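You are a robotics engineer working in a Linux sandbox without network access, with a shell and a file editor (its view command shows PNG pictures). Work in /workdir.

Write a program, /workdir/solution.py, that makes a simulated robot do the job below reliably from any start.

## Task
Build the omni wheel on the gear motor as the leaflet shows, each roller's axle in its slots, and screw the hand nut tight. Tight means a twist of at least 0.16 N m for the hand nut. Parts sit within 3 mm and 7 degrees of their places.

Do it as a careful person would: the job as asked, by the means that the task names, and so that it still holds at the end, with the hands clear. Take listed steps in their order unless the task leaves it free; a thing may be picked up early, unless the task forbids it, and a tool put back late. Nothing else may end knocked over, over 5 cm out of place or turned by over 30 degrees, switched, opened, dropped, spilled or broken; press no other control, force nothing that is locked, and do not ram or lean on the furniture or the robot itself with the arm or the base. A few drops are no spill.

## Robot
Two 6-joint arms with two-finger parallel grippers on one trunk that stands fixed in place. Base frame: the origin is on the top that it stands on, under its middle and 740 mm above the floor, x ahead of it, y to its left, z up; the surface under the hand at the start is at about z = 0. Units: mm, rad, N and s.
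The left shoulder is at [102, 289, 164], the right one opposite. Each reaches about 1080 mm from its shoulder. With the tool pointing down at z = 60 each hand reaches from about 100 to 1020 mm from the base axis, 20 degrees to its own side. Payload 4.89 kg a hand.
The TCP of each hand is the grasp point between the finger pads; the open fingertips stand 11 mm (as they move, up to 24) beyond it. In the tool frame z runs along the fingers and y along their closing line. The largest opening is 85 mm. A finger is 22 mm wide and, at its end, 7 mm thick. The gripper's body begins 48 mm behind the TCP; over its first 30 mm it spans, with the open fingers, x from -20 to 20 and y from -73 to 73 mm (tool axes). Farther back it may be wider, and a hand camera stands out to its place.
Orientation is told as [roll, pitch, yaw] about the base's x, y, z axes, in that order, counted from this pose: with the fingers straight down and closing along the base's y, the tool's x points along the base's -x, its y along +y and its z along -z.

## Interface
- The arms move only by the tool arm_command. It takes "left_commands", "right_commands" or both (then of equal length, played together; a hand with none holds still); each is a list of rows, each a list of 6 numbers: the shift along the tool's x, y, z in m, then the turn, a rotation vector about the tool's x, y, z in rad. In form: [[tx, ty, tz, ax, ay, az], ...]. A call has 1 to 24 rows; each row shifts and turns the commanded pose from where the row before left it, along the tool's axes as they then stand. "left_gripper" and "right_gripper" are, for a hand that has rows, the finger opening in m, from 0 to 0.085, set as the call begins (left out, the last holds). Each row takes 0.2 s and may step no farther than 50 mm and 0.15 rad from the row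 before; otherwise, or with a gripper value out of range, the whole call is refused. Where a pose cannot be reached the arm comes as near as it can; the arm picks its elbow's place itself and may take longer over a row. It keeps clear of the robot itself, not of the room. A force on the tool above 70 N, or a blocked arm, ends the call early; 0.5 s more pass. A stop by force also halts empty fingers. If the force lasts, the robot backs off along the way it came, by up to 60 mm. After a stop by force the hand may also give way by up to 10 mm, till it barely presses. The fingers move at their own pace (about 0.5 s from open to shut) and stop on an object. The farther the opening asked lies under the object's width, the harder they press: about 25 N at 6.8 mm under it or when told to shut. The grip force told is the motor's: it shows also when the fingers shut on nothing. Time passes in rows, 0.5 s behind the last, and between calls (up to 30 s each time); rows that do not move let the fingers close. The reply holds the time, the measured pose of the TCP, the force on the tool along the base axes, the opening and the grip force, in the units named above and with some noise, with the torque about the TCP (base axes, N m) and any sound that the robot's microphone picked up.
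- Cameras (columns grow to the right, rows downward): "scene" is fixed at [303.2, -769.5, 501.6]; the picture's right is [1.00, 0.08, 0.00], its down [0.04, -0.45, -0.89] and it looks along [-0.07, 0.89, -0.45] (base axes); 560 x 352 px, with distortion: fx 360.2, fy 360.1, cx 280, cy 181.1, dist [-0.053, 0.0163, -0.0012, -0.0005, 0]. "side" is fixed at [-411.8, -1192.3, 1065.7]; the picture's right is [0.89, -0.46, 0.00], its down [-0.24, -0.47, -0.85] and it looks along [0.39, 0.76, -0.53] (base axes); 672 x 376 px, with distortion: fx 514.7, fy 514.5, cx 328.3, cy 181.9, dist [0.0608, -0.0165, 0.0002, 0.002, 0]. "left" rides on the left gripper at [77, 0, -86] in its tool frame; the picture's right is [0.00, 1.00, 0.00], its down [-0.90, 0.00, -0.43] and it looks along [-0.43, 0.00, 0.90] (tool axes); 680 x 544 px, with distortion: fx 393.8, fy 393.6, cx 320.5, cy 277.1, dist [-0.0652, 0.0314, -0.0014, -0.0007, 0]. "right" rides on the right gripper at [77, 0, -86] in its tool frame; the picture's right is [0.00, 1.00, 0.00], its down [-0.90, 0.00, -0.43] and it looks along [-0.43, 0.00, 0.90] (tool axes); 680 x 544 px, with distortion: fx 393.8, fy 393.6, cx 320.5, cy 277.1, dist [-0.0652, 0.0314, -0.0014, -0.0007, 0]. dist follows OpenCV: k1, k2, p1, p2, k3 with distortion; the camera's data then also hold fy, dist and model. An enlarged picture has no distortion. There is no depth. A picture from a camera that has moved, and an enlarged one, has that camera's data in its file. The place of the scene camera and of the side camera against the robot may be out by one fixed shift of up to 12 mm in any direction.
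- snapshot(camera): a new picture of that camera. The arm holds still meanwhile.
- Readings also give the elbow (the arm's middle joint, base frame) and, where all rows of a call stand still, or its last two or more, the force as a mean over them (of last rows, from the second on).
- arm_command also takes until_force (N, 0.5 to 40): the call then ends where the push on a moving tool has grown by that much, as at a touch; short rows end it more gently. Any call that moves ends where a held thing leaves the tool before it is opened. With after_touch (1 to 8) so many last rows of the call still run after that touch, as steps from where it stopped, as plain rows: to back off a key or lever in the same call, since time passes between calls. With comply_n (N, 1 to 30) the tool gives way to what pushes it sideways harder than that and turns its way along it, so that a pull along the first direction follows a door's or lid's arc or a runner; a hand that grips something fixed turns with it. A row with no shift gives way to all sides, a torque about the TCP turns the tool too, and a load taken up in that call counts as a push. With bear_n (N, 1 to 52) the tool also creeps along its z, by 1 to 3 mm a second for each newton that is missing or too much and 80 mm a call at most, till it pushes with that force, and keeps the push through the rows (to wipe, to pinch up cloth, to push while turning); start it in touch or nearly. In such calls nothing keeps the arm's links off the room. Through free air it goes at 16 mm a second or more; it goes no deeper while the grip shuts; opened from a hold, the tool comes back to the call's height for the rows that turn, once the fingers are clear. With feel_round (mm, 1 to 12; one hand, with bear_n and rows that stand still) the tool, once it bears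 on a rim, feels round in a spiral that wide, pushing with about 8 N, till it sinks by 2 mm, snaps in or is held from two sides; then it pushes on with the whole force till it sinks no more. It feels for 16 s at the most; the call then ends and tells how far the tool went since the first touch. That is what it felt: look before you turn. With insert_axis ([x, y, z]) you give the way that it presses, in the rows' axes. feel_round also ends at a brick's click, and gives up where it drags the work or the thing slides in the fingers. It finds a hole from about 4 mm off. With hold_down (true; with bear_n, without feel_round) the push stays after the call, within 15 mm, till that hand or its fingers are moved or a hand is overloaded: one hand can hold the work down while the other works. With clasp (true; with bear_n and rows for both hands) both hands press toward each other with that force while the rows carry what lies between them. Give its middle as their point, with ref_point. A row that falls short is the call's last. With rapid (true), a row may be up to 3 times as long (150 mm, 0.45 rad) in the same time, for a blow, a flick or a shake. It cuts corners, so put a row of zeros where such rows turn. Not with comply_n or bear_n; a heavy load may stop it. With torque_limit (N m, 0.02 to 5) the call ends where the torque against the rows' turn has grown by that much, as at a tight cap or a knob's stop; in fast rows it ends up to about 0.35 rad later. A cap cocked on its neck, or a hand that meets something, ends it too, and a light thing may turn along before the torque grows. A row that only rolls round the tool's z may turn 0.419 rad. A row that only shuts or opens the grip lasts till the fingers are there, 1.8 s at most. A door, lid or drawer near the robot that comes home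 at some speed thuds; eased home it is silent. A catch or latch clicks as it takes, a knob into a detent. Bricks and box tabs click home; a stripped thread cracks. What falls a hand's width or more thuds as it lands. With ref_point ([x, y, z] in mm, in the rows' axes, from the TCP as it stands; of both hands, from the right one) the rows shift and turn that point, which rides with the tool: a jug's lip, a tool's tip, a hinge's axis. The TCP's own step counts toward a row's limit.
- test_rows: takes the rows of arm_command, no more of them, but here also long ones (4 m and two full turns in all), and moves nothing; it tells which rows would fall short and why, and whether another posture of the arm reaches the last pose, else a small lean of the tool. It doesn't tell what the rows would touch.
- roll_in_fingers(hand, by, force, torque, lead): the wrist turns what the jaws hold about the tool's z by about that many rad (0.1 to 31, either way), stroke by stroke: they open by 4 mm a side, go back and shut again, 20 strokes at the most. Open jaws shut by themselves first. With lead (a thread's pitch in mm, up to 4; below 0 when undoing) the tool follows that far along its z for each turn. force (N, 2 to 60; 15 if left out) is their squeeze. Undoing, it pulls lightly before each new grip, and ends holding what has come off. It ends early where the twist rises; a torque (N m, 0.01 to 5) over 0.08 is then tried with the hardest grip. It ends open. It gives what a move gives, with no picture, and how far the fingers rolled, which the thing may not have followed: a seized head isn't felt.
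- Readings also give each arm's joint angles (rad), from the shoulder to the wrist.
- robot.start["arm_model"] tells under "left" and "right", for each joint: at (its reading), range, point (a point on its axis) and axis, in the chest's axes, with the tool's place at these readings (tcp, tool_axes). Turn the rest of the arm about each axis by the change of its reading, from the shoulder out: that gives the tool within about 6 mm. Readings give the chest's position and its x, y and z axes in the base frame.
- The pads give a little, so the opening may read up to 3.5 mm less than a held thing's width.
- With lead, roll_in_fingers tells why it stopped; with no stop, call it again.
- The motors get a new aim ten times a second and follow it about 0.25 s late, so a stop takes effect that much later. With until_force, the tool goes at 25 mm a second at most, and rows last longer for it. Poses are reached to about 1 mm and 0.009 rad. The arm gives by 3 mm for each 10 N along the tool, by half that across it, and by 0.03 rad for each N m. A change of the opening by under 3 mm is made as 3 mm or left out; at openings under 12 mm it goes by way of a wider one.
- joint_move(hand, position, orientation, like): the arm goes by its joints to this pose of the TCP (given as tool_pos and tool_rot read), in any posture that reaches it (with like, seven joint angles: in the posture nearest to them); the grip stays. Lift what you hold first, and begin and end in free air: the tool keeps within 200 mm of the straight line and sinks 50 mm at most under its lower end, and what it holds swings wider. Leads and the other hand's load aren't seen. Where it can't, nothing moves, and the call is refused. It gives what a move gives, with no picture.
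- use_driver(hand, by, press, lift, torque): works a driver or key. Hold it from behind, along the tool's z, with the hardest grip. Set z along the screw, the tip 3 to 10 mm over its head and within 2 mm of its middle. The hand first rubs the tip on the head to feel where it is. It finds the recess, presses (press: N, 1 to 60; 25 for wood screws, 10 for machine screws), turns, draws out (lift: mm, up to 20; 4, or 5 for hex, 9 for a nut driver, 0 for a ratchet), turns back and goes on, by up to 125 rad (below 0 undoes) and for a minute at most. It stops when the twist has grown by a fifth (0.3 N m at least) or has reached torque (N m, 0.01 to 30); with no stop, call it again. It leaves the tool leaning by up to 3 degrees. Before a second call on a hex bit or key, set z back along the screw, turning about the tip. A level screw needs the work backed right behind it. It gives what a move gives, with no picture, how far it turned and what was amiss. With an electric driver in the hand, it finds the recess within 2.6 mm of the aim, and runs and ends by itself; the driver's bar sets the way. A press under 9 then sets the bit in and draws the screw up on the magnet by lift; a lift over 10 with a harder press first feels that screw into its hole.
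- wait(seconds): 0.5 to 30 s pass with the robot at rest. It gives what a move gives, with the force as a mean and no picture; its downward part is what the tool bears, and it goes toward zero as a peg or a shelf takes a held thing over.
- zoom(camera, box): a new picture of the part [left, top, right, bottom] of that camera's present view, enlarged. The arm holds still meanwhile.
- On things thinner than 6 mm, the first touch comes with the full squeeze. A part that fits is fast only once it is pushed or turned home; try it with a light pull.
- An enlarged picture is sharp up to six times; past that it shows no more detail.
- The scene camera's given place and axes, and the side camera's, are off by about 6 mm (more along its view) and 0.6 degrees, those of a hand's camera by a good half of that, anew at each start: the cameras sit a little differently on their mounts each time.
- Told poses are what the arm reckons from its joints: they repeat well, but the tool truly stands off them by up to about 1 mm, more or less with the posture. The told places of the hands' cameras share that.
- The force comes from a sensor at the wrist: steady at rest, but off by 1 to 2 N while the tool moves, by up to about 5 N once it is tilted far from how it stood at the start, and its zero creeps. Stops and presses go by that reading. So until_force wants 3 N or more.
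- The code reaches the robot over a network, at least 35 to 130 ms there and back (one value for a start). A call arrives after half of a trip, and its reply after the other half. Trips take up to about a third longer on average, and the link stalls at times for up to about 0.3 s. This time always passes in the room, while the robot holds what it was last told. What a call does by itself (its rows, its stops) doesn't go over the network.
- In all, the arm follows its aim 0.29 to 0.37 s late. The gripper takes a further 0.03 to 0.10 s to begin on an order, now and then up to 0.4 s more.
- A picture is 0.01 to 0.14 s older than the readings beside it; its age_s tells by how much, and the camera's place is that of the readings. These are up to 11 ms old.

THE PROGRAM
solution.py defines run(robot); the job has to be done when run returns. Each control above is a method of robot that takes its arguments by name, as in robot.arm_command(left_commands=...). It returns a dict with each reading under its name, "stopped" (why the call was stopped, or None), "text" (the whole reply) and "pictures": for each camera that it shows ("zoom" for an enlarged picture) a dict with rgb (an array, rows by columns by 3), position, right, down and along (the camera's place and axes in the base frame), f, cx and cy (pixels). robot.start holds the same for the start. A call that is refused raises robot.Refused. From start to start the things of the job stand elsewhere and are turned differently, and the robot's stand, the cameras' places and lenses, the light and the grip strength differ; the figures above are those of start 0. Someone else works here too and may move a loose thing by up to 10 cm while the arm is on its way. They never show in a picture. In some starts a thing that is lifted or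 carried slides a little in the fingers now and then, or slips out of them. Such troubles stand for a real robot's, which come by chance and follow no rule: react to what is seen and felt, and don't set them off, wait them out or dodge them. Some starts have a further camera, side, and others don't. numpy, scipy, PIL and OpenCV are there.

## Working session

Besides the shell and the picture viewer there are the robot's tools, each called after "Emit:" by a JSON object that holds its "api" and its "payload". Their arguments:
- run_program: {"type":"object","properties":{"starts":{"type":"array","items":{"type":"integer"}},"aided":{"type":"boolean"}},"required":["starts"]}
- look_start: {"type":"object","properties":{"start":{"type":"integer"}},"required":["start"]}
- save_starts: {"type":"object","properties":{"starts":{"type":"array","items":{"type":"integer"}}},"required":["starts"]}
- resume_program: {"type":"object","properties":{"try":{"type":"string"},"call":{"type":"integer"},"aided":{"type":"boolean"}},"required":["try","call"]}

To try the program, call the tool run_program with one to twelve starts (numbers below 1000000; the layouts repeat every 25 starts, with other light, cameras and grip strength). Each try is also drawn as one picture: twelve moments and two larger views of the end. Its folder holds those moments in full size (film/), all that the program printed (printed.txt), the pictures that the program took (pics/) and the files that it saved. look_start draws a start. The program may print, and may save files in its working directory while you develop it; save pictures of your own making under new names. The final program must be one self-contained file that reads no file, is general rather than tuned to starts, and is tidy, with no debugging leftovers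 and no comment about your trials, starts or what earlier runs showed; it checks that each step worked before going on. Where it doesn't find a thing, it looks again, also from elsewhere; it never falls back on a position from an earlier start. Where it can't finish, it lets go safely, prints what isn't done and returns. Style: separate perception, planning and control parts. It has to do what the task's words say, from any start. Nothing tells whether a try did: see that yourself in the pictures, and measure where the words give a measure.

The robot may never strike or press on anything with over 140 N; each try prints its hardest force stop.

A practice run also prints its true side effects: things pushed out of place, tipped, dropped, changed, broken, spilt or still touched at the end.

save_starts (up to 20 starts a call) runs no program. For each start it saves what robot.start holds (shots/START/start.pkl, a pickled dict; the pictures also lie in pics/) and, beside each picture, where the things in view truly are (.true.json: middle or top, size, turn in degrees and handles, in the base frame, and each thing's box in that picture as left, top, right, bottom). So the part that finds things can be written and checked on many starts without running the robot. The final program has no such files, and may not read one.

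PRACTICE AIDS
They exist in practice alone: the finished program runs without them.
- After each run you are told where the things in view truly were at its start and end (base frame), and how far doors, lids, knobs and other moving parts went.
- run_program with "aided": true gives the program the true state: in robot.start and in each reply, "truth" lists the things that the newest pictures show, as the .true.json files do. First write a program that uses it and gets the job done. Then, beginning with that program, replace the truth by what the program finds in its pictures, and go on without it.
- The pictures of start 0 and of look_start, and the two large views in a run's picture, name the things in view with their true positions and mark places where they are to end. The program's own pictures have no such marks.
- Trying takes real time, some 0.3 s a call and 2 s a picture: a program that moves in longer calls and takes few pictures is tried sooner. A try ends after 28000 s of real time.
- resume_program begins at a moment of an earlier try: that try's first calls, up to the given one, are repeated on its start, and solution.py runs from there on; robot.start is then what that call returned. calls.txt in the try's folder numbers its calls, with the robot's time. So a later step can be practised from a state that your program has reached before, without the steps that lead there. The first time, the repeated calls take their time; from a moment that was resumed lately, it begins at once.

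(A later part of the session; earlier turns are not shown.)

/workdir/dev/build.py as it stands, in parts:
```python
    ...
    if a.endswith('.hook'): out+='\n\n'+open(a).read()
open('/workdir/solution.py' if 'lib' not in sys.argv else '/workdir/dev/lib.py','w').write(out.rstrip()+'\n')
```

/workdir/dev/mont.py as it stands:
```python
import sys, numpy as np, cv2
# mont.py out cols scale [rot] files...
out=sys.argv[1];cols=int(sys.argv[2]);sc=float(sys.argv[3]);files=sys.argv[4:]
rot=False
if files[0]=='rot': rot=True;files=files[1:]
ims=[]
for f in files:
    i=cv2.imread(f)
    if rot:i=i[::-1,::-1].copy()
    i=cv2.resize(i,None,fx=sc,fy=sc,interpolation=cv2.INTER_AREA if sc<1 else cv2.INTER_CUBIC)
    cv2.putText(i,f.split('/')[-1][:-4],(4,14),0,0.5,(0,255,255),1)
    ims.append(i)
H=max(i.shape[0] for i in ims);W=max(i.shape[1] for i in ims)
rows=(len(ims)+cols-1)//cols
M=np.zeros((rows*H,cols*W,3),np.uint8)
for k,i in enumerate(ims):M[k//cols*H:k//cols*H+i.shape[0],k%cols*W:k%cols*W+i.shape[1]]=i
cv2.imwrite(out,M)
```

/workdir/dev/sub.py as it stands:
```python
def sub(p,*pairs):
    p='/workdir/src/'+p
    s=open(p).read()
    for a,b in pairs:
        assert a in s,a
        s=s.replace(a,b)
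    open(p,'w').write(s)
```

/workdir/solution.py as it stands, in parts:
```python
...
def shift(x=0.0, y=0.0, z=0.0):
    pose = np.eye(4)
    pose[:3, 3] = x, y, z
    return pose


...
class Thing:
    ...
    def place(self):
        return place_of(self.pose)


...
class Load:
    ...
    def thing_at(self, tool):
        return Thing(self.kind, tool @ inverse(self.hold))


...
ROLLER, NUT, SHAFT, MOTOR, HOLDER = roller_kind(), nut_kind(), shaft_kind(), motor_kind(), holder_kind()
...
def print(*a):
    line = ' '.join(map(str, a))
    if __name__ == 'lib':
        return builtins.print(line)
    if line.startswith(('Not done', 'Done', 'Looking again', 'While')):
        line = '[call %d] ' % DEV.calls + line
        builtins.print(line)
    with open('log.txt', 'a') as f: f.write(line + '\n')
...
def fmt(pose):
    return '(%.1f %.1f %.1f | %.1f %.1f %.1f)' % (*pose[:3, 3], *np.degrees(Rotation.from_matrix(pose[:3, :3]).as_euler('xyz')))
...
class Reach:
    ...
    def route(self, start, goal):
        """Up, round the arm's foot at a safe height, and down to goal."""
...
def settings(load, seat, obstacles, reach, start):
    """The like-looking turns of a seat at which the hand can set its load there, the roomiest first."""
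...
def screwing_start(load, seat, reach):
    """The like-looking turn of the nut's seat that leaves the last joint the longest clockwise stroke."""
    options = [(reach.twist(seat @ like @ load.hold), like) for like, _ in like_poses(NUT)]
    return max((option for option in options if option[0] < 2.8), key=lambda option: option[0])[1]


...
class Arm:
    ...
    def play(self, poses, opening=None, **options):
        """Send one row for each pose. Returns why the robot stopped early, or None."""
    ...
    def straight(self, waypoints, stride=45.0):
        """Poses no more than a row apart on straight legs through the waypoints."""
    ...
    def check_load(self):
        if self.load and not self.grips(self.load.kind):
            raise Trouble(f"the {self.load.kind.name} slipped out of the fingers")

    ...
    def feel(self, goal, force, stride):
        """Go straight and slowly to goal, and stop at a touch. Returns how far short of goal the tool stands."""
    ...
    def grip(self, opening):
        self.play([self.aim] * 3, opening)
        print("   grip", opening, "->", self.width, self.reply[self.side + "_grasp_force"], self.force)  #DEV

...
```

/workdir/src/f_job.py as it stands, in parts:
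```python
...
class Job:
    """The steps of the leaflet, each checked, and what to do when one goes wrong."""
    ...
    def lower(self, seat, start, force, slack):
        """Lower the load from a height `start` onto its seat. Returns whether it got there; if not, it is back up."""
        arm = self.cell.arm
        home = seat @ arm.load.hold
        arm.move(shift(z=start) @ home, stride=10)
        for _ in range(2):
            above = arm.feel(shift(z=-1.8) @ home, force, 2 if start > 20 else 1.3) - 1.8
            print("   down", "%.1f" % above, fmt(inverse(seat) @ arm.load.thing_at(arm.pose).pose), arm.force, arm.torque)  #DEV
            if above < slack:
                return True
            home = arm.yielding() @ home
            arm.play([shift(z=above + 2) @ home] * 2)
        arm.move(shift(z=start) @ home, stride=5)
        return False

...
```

View /workdir/v/m.png

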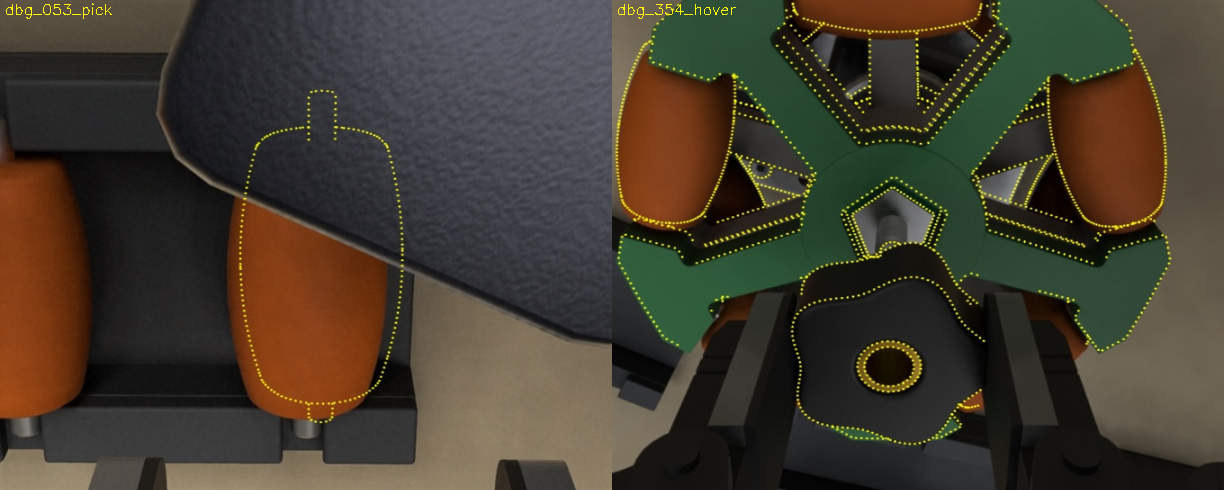

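```bash
cd /workdir; cat dev/build.py; cat > /tmp/e3.py <<'E'
import sys; sys.path.insert(0,'/workdir/dev')
from sub import sub
sub('f_job.py',
('''        for _ in range(2):
            above = arm.feel(shift(z=-1.8) @ home, force, 2 if start > 20 else 1.3) - 1.8
''','''        for push in (force, force + 4):
            above = arm.feel(shift(z=-1.8) @ home, push, 2 if start > 20 else 1.3) - 1.8
'''))
E
python3 /tmp/e3.py
cat > dev/drop.hook <<'E'

_hover = Job.hover
DROPS = None
def _drop_hover(self, seat, height):
    global DROPS
    cell, arm = self.cell, self.cell.arm
    load = arm.load
    if DROPS is None:
        rng = np.random.default_rng(int(abs(cell.shaft.place[0] * 1000)) % 9973)
        DROPS = DROP_PLAN(rng)
    key = len(cell.built)
    if key in DROPS:
        d = DROPS.pop(key)
        likes = [screwing_start(load, seat, arm.reach)] if load.kind is NUT else settings(load, seat, cell.things, arm.reach, arm.aim)
        poses = arm.straight(arm.reach.route(arm.aim, shift(z=height) @ seat @ likes[0] @ load.hold), 15)
        k = next((k for k, p in enumerate(poses) if np.linalg.norm(load.thing_at(p).place[:2] - cell.shaft.place[:2]) < d), len(poses) - 1)
        arm.play(poses[:k + 1])
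        print('While testing: drop', load.kind.name, 'd=%.0f' % d, fmt(load.thing_at(arm.pose).pose))
        arm.play([arm.aim] * 3, arm.width + 25)
        arm.grip(0)
        arm.check_load()
    return _hover(self, seat, height)
Job.hover = _drop_hover
E
cat dev/drop.hook > dev/drop_plates.hook; echo 'DROP_PLAN = lambda rng: {k: rng.uniform(5, 110) for k in (0, 6, 12)}' >> dev/drop_plates.hook
python3 dev/build.py dev/drop_plates.hook; tail -5 solution.py
```

```text
import glob,sys,pickle,base64
final='final' in sys.argv
out=''
for f in sorted(glob.glob('/workdir/src/*.py')):
    if 'dev' in f.split('/')[-1] and final: continue
    for l in open(f):
        if l.rstrip().endswith('#DEV') and final: continue
        out+=l
if 'resume' in sys.argv:
    i=sys.argv.index('resume');st=pickle.load(open(sys.argv[i+1]+'/states.pkl','rb'))[int(sys.argv[i+2])]
    out=out.replace('RESUME = None','RESUME = %r'%base64.b64encode(pickle.dumps(st)))
for a in sys.argv:
    if a.endswith('.hook'): out+='\n\n'+open(a).read()
open('/workdir/solution.py' if 'lib' not in sys.argv else '/workdir/dev/lib.py','w').write(out.rstrip()+'\n')
        arm.grip(0)
        arm.check_load()
    return _hover(self, seat, height)
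Job.hover = _drop_hover
DROP_PLAN = lambda rng: {k: rng.uniform(5, 110) for k in (0, 6, 12)}
```

Emit:
{"api": "run_program", "payload": {"starts": [12,20,21,23,24,19]}}

```text
start 12: the program ran to its end; ended at 382 s after 235 calls; force stops 0; side effects: none; picture: runs/022_start12/film.png
truly, at the start (base frame, mm): blue spoke plate middle [322.0, 473.0, 7.0], turned 52.0 degrees; roller middle [160.0, 307.0, 20.0], turned -89.0 degrees; roller middle [161.0, 255.0, 20.0], turned -89.0 degrees; roller middle [162.0, 203.0, 20.0], turned -89.0 degrees; roller middle [163.0, 151.0, 20.0], turned -89.0 degrees; roller middle [164.0, 99.0, 20.0], turned -89.0 degrees; white spoke plate middle [438.0, 194.0, 15.0], turned 90.0 degrees; roller middle [159.0, 36.0, 20.0], turned -88.0 degrees; roller middle [161.0, -16.0, 20.0], turned -88.0 degrees; roller middle [162.0, -68.0, 20.0], turned -88.0 degrees; roller middle [163.0, -120.0, 20.0], turned -88.0 degrees; roller middle [165.0, -173.0, 20.0], turned -88.0 degrees; green spoke plate middle [314.0, -90.0, 5.0], turned 179.0 degrees; hand nut middle [330.0, -208.0, 10.0], turned -137.0 degrees; leaflet middle [635.0, 45.0, 133.0], turned -87.0 degrees
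truly, at the end (base frame, mm): blue spoke plate middle [267.0, 81.0, 53.0], turned -18.0 degrees; roller middle [160.0, 307.0, 20.0], turned -89.0 degrees; roller middle [161.0, 255.0, 20.0], turned -89.0 degrees; roller middle [326.0, 62.0, 56.0], turned -18.0 degrees; roller middle [304.0, 129.0, 56.0], turned -126.0 degrees; roller middle [234.0, 128.0, 56.0], turned -55.0 degrees; white spoke plate middle [394.0, 125.0, 44.0], turned 40.0 degrees; roller middle [270.0, 20.0, 56.0], turned -90.0 degrees; roller middle [213.0, 60.0, 56.0], turned 18.0 degrees; roller middle [162.0, -68.0, 20.0], turned -88.0 degrees; roller middle [163.0, -120.0, 20.0], turned -88.0 degrees; roller middle [165.0, -173.0, 20.0], turned -88.0 degrees; green spoke plate middle [314.0, -90.0, 5.0], turned 179.0 degrees; hand nut middle [330.0, -208.0, 10.0], turned -137.0 degrees
[call 51] While testing: drop blue plate d=83 (314.7 147.5 148.4 | -0.1 0.2 -42.3)
[call 53] Looking again: the blue plate slipped out of the fingers.
[call 202] While testing: drop white plate d=39 (292.5 97.6 136.1 | -0.3 -0.1 21.3)
[call 204] Looking again: the white plate slipped out of the fingers.
[call 234] Not done, as no white plate is left in sight. Still to be fitted: white plate (1), green plate (1), hand nut (1), roller (5).

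start 20: the program ran to its end; ended at 115 s after 69 calls; force stops 0; side effects: none; picture: runs/022_start20/film.png
truly, at the start (base frame, mm): blue spoke plate middle [506.0, 337.0, 7.0], turned -34.0 degrees; roller middle [201.0, 288.0, 20.0], turned -120.0 degrees; roller middle [175.0, 243.0, 20.0], turned -120.0 degrees; roller middle [150.0, 198.0, 20.0], turned -120.0 degrees; roller middle [124.0, 152.0, 20.0], turned -120.0 degrees; roller middle [98.0, 107.0, 20.0], turned -120.0 degrees; white spoke plate middle [361.0, 207.0, 15.0], turned -56.0 degrees; roller middle [138.0, -64.0, 20.0], turned -75.0 degrees; roller middle [152.0, -114.0, 20.0], turned -75.0 degrees; roller middle [165.0, -164.0, 20.0], turned -75.0 degrees; roller middle [179.0, -214.0, 20.0], turned -75.0 degrees; roller middle [193.0, -266.0, 20.0], turned -75.0 degrees; green spoke plate middle [413.0, -8.0, 5.0], turned -62.0 degrees; hand nut middle [344.0, -309.0, 10.0], turned 36.0 degrees; leaflet middle [645.0, -20.0, 133.0], turned -89.0 degrees; roller holder middle [165.0, -165.0, 11.0], turned -75.0 degrees
truly, at the end (base frame, mm): blue spoke plate middle [324.0, 151.0, 39.0], turned 28.0 degrees; roller middle [201.0, 288.0, 20.0], turned -120.0 degrees; roller middle [175.0, 243.0, 20.0], turned -120.0 degrees; roller middle [150.0, 198.0, 20.0], turned -120.0 degrees; roller middle [124.0, 152.0, 20.0], turned -120.0 degrees; roller middle [98.0, 107.0, 20.0], turned -120.0 degrees; white spoke plate middle [362.0, 206.0, 15.0], turned -56.0 degrees; roller middle [138.0, -64.0, 20.0], turned -75.0 degrees; roller middle [152.0, -114.0, 20.0], turned -75.0 degrees; roller middle [165.0, -164.0, 20.0], turned -75.0 degrees; roller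 middle [179.0, -214.0, 20.0], turned -75.0 degrees; roller middle [193.0, -266.0, 20.0], turned -75.0 degrees; green spoke plate middle [413.0, -8.0, 5.0], turned -62.0 degrees; hand nut middle [344.0, -309.0, 10.0], turned 36.0 degrees
[call 38] While testing: drop blue plate d=92 (317.9 149.9 148.1 | 0.1 -0.0 -4.0)
[call 40] Looking again: the blue plate slipped out of the fingers.
[call 68] Not done, as no blue plate is left in sight. Still to be fitted: blue plate (1), white plate (1), green plate (1), hand nut (1), roller (10).

start 21: the program ran to its end; ended at 115 s after 71 calls; force stops 0; side effects: none; picture: runs/022_start21/film.png
truly, at the start (base frame, mm): blue spoke plate middle [432.0, 352.0, 7.0], turned 78.0 degrees; roller middle [148.0, 248.0, 20.0], turned -99.0 degrees; roller middle [140.0, 197.0, 20.0], turned -99.0 degrees; roller middle [132.0, 145.0, 20.0], turned -99.0 degrees; roller middle [125.0, 94.0, 20.0], turned -99.0 degrees; roller middle [117.0, 42.0, 20.0], turned -99.0 degrees; white spoke plate middle [376.0, 130.0, 15.0], turned 25.0 degrees; roller middle [267.0, -114.0, 20.0], turned -95.0 degrees; roller middle [263.0, -166.0, 20.0], turned -95.0 degrees; roller middle [258.0, -218.0, 20.0], turned -95.0 degrees; roller middle [254.0, -270.0, 20.0], turned -95.0 degrees; roller middle [249.0, -323.0, 20.0], turned -95.0 degrees; green spoke plate middle [404.0, -160.0, 5.0], turned -92.0 degrees; hand nut middle [164.0, -61.0, 10.0], turned -175.0 degrees; leaflet middle [620.0, -52.0, 133.0], turned -96.0 degrees; roller holder middle [258.0, -219.0, 11.0], turned -95.0 degrees
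truly, at the end (base frame, mm): blue spoke plate middle [300.0, 20.0, 32.0], turned 94.0 degrees; roller middle [148.0, 248.0, 20.0], turned -99.0 degrees; roller middle [140.0, 197.0, 20.0], turned -99.0 degrees; roller middle [132.0, 145.0, 20.0], turned -99.0 degrees; roller middle [125.0, 94.0, 20.0], turned -99.0 degrees; roller middle [117.0, 42.0, 20.0], turned -99.0 degrees; white spoke plate middle [379.0, 135.0, 15.0], turned 24.0 degrees; roller middle [267.0, -114.0, 20.0], turned -95.0 degrees; roller middle [263.0, -166.0, 20.0], turned -95.0 degrees; roller middle [258.0, -218.0, 20.0], turned -95.0 degrees; roller middle [254.0, -270.0, 20.0], turned -95.0 degrees; roller middle [249.0, -323.0, 20.0], turned -95.0 degrees; green spoke plate middle [404.0, -160.0, 5.0], turned -92.0 degrees; hand nut middle [164.0, -61.0, 10.0], turned -175.0 degrees
[call 39] While testing: drop blue plate d=63 (296.7 37.0 147.7 | -0.2 -0.1 10.1)
[call 41] Looking again: the blue plate slipped out of the fingers.
[call 70] Not done, as no blue plate is left in sight. Still to be fitted: blue plate (1), white plate (1), green plate (1), hand nut (1), roller (10).

start 23: the program ran to its end; ended at 1454 s after 992 calls; force stops 8, the hardest at 70 N; side effects: none; picture: runs/022_start23/film.png
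truly, at the start (base frame, mm): blue spoke plate middle [371.0, 349.0, 7.0], turned 168.0 degrees; roller middle [210.0, 294.0, 20.0], turned -98.0 degrees; roller middle [203.0, 242.0, 20.0], turned -98.0 degrees; roller middle [195.0, 191.0, 20.0], turned -98.0 degrees; roller middle [188.0, 139.0, 20.0], turned -98.0 degrees; roller middle [180.0, 88.0, 20.0], turned -98.0 degrees; white spoke plate middle [388.0, 133.0, 15.0], turned -17.0 degrees; roller middle [220.0, -130.0, 20.0], turned -92.0 degrees; roller middle [218.0, -182.0, 20.0], turned -92.0 degrees; roller middle [216.0, -234.0, 20.0], turned -92.0 degrees; roller middle [214.0, -286.0, 20.0], turned -92.0 degrees; roller middle [212.0, -339.0, 20.0], turned -92.0 degrees; green spoke plate middle [390.0, -307.0, 5.0], turned -121.0 degrees; hand nut middle [139.0, -57.0, 10.0], turned 133.0 degrees; leaflet middle [629.0, -132.0, 133.0], turned -93.0 degrees
truly, at the end (base frame, mm): blue spoke plate middle [273.0, -19.0, 53.0], turned -161.0 degrees; roller middle [210.0, 294.0, 20.0], turned -98.0 degrees; roller middle [203.0, 243.0, 20.0], turned -98.0 degrees; roller middle [389.0, 101.0, 14.0], turned -89.0 degrees; roller middle [235.0, 28.0, 56.0], turned -53.0 degrees; roller middle [224.0, -34.0, 64.0], turned 71.0 degrees; white spoke plate middle [274.0, -14.0, 104.0], turned -20.0 degrees; roller middle [304.0, 29.0, 56.0], turned -125.0 degrees; roller middle [327.0, -37.0, 56.0], turned -18.0 degrees; roller middle [271.0, -75.0, 59.0], turned -101.0 degrees; roller middle [214.0, -285.0, 20.0], turned -92.0 degrees; roller middle [212.0, -339.0, 20.0], turned -92.0 degrees; green spoke plate middle [390.0, -307.0, 5.0], turned -121.0 degrees; hand nut middle [139.0, -57.0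, 10.0], turned 133.0 degrees
get where it was sent (stopped in row 12 (right hand): the force on the tool passed its limit at 70 N (the readings are from after the stop); the commanded pose is now the measured one).
[call 467] Looking again: the right arm didn't get where it was sent (stopped in row 6 (right hand): the force on the tool passed its limit at 70 N (the readings are from after the stop); the commanded pose is now the measured one).
[call 519] Looking again: the right arm didn't get where it was sent (stopped in row 12 (right hand): the force on the tool passed its limit at 70 N (the readings are from after the stop); the commanded pose is now the measured one).
[call 567] Looking again: the right arm didn't get where it was sent (stopped in row 12 (right hand): the force on the tool passed its limit at 70 N (the readings are from after the stop); the commanded pose is now the measured one).
[call 616] Looking again: the right arm didn't get where it was sent (out of reach).
[call 618] Looking again: the right arm didn't get where it was sent (out of reach).
[call 668] Looking again: the right arm didn't get where it was sent (stopped in row 6 (right hand): the force on the tool passed its limit at 70 N (the readings are from after the stop); the commanded pose is now the measured one).
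[call 717] Looking again: the right arm didn't get where it was sent (out of reach).
[call 719] Looking again: the right arm didn't get where it was sent (out of reach).
[call 771] Looking again: the right arm didn't get where it was sent (out of reach).
[call 773] Looking again: the right arm didn't get where it was sent (out of reach).
[call 826] Looking again: the right arm didn't get where it was sent (stopped in row 6 (right hand): the force on the tool passed its limit at 70 N (the readings are from after the stop); the commanded pose is now the measured one).
[call 878] Looking again: the right arm didn't get where it was sent (out of reach).
[call 880] Looking again: the right arm didn't get where it was sent (out of reach).
[call 928] Looking again: the right arm didn't get where it was sent (out of reach).
[call 930] Looking again: the right arm didn't get where it was sent (out of reach).
[call 981] Looking again: the right arm didn't get where it was sent (out of reach).
[call 983] Looking again: the right arm didn't get where it was sent (out of reach).
[call 983] Not done, as too much went wrong. Still to be fitted: white plate (1), green plate (1), hand nut (1), roller (10).

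start 24: the program ran to its end; ended at 114 s after 70 calls; force stops 0; side effects: none; picture: runs/022_start24/film.png
truly, at the start (base frame, mm): blue spoke plate middle [379.0, 411.0, 7.0], turned 139.0 degrees; roller middle [204.0, 304.0, 20.0], turned -96.0 degrees; roller middle [198.0, 252.0, 20.0], turned -96.0 degrees; roller middle [193.0, 200.0, 20.0], turned -96.0 degrees; roller middle [187.0, 149.0, 20.0], turned -96.0 degrees; roller middle [181.0, 97.0, 20.0], turned -96.0 degrees; white spoke plate middle [366.0, 139.0, 15.0], turned -43.0 degrees; roller middle [235.0, -174.0, 20.0], turned -96.0 degrees; roller middle [229.0, -226.0, 20.0], turned -96.0 degrees; roller middle [223.0, -278.0, 20.0], turned -96.0 degrees; roller middle [218.0, -329.0, 20.0], turned -96.0 degrees; roller middle [212.0, -383.0, 20.0], turned -96.0 degrees; green spoke plate middle [411.0, -185.0, 5.0], turned -69.0 degrees; hand nut middle [92.0, -36.0, 10.0], turned -130.0 degrees; leaflet middle [622.0, -50.0, 133.0], turned -90.0 degrees
truly, at the end (base frame, mm): blue spoke plate middle [304.0, 79.0, 32.0], turned 179.0 degrees; roller middle [204.0, 304.0, 20.0], turned -96.0 degrees; roller middle [198.0, 252.0, 20.0], turned -96.0 degrees; roller middle [193.0, 200.0, 20.0], turned -96.0 degrees; roller middle [187.0, 149.0, 20.0], turned -96.0 degrees; roller middle [181.0, 97.0, 20.0], turned -96.0 degrees; white spoke plate middle [365.0, 141.0, 15.0], turned -43.0 degrees; roller middle [235.0, -174.0, 20.0], turned -96.0 degrees; roller middle [229.0, -226.0, 20.0], turned -96.0 degrees; roller middle [223.0, -278.0, 20.0], turned -96.0 degrees; roller middle [218.0, -329.0, 20.0], turned -96.0 degrees; roller middle [212.0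, -383.0, 20.0], turned -96.0 degrees; green spoke plate middle [411.0, -185.0, 5.0], turned -69.0 degrees; hand nut middle [92.0, -36.0, 10.0], turned -130.0 degrees
[call 39] While testing: drop blue plate d=94 (295.9 63.9 147.8 | -0.2 -0.2 6.4)
[call 41] Looking again: the blue plate slipped out of the fingers.
[call 69] Not done, as no blue plate is left in sight. Still to be fitted: blue plate (1), white plate (1), green plate (1), hand nut (1), roller (10).

start 19: the program ran to its end; ended at 220 s after 119 calls; force stops 0; side effects: none; picture: runs/022_start19/film.png
truly, at the start (base frame, mm): blue spoke plate middle [441.0, 437.0, 7.0], turned 168.0 degrees; roller middle [109.0, 293.0, 20.0], turned -83.0 degrees; roller middle [115.0, 242.0, 20.0], turned -83.0 degrees; roller middle [122.0, 190.0, 20.0], turned -83.0 degrees; roller middle [128.0, 139.0, 20.0], turned -83.0 degrees; roller middle [135.0, 87.0, 20.0], turned -83.0 degrees; white spoke plate middle [402.0, 170.0, 15.0], turned 114.0 degrees; roller middle [235.0, -40.0, 20.0], turned -90.0 degrees; roller middle [235.0, -92.0, 20.0], turned -90.0 degrees; roller middle [235.0, -144.0, 20.0], turned -90.0 degrees; roller middle [235.0, -196.0, 20.0], turned -90.0 degrees; roller middle [235.0, -250.0, 20.0], turned -90.0 degrees; green spoke plate middle [400.0, -167.0, 5.0], turned -67.0 degrees; hand nut middle [92.0, -169.0, 10.0], turned -23.0 degrees; leaflet middle [632.0, -5.0, 133.0], turned -94.0 degrees; roller holder middle [235.0, -145.0, 11.0], turned -90.0 degrees
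truly, at the end (base frame, mm): blue spoke plate middle [321.0, 105.0, 32.0], turned 65.0 degrees; roller middle [109.0, 293.0, 20.0], turned -83.0 degrees; roller middle [115.0, 242.0, 20.0], turned -83.0 degrees; roller middle [122.0, 190.0, 20.0], turned -83.0 degrees; roller middle [128.0, 139.0, 20.0], turned -83.0 degrees; roller middle [135.0, 87.0, 20.0], turned -83.0 degrees; white spoke plate middle [404.0, 171.0, 15.0], turned 118.0 degrees; roller middle [235.0, -40.0, 20.0], turned -90.0 degrees; roller middle [235.0, -92.0, 20.0], turned -90.0 degrees; roller middle [235.0, -144.0, 20.0], turned -90.0 degrees; roller middle [235.0, -196.0, 20.0], turned -90.0 degrees; roller middle [235.0, -250.0, 20.0], turned -90.0 degrees; green spoke plate middle [400.0, -167.0, 5.0], turned -67.0 degrees; hand nut middle [92.0, -169.0, 10.0], turned -23.0 degrees
[call 48] Looking again: the blue plate slipped out of the fingers.
[call 83] While testing: drop blue plate d=55 (305.1 105.5 147.8 | -0.4 0.0 -42.3)
[call 85] Looking again: the blue plate slipped out of the fingers.
[call 118] Not done, as no blue plate is left in sight. Still to be fitted: blue plate (1), white plate (1), green plate (1), hand nut (1), roller (10).
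```

```bash
cd /workdir; python3 dev/mont.py v/m.png 3 0.66 $(for n in 12 20 21 23 24 19; do ls runs/022_start$n/dbg_*inspect.jpg | tail -1; done); head -12 runs/022_start23/printed.txt | cut -c1-200; grep "note.*left the tool" runs/022_start19/log.txt | cut -c1-200
```

```text
[call 38] While testing: drop blue plate d=67 (287.7 30.6 148.5 | -0.4 -0.1 24.0)
[call 40] Looking again: the blue plate slipped out of the fingers.
[call 183] While testing: drop white plate d=7 (271.2 -20.9 137.0 | -0.1 0.4 18.7)
[call 185] Looking again: the white plate slipped out of the fingers.
[call 220] Looking again: the roller doesn't show where it was seen.
[call 263] Looking again: the right arm didn't get where it was sent (stopped in row 5 (right hand): the force on the tool passed its limit at 70 N (the readings are from after the stop); the commande
[call 315] Looking again: the right arm didn't get where it was sent (out of reach).
[call 317] Looking again: the right arm didn't get where it was sent (out of reach).
[call 366] Looking again: the right arm didn't get where it was sent (stopped in row 6 (right hand): the force on the tool passed its limit at 70 N (the readings are from after the stop); the commande
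[call 418] Looking again: the right arm didn't get where it was sent (stopped in row 12 (right hand): the force on the tool passed its limit at 70 N (the readings are from after the stop); the command
[call 467] Looking again: the right arm didn't get where it was sent (stopped in row 6 (right hand): the force on the tool passed its limit at 70 N (the readings are from after the stop); the commande
[call 519] Looking again: the right arm didn't get where it was sent (stopped in row 12 (right hand): the force on the tool passed its limit at 70 N (the readings are from after the stop); the command
   note: 92.2 stopped in row 11 (left hand): the held thing left the tool; the commanded pose is now the measured one | at (474.2 429.1 136.1 | 0.1 0.1 -12.5) [0.3 0.4 0.5] [-0.06, 0.04, -0.02] 0.0
```

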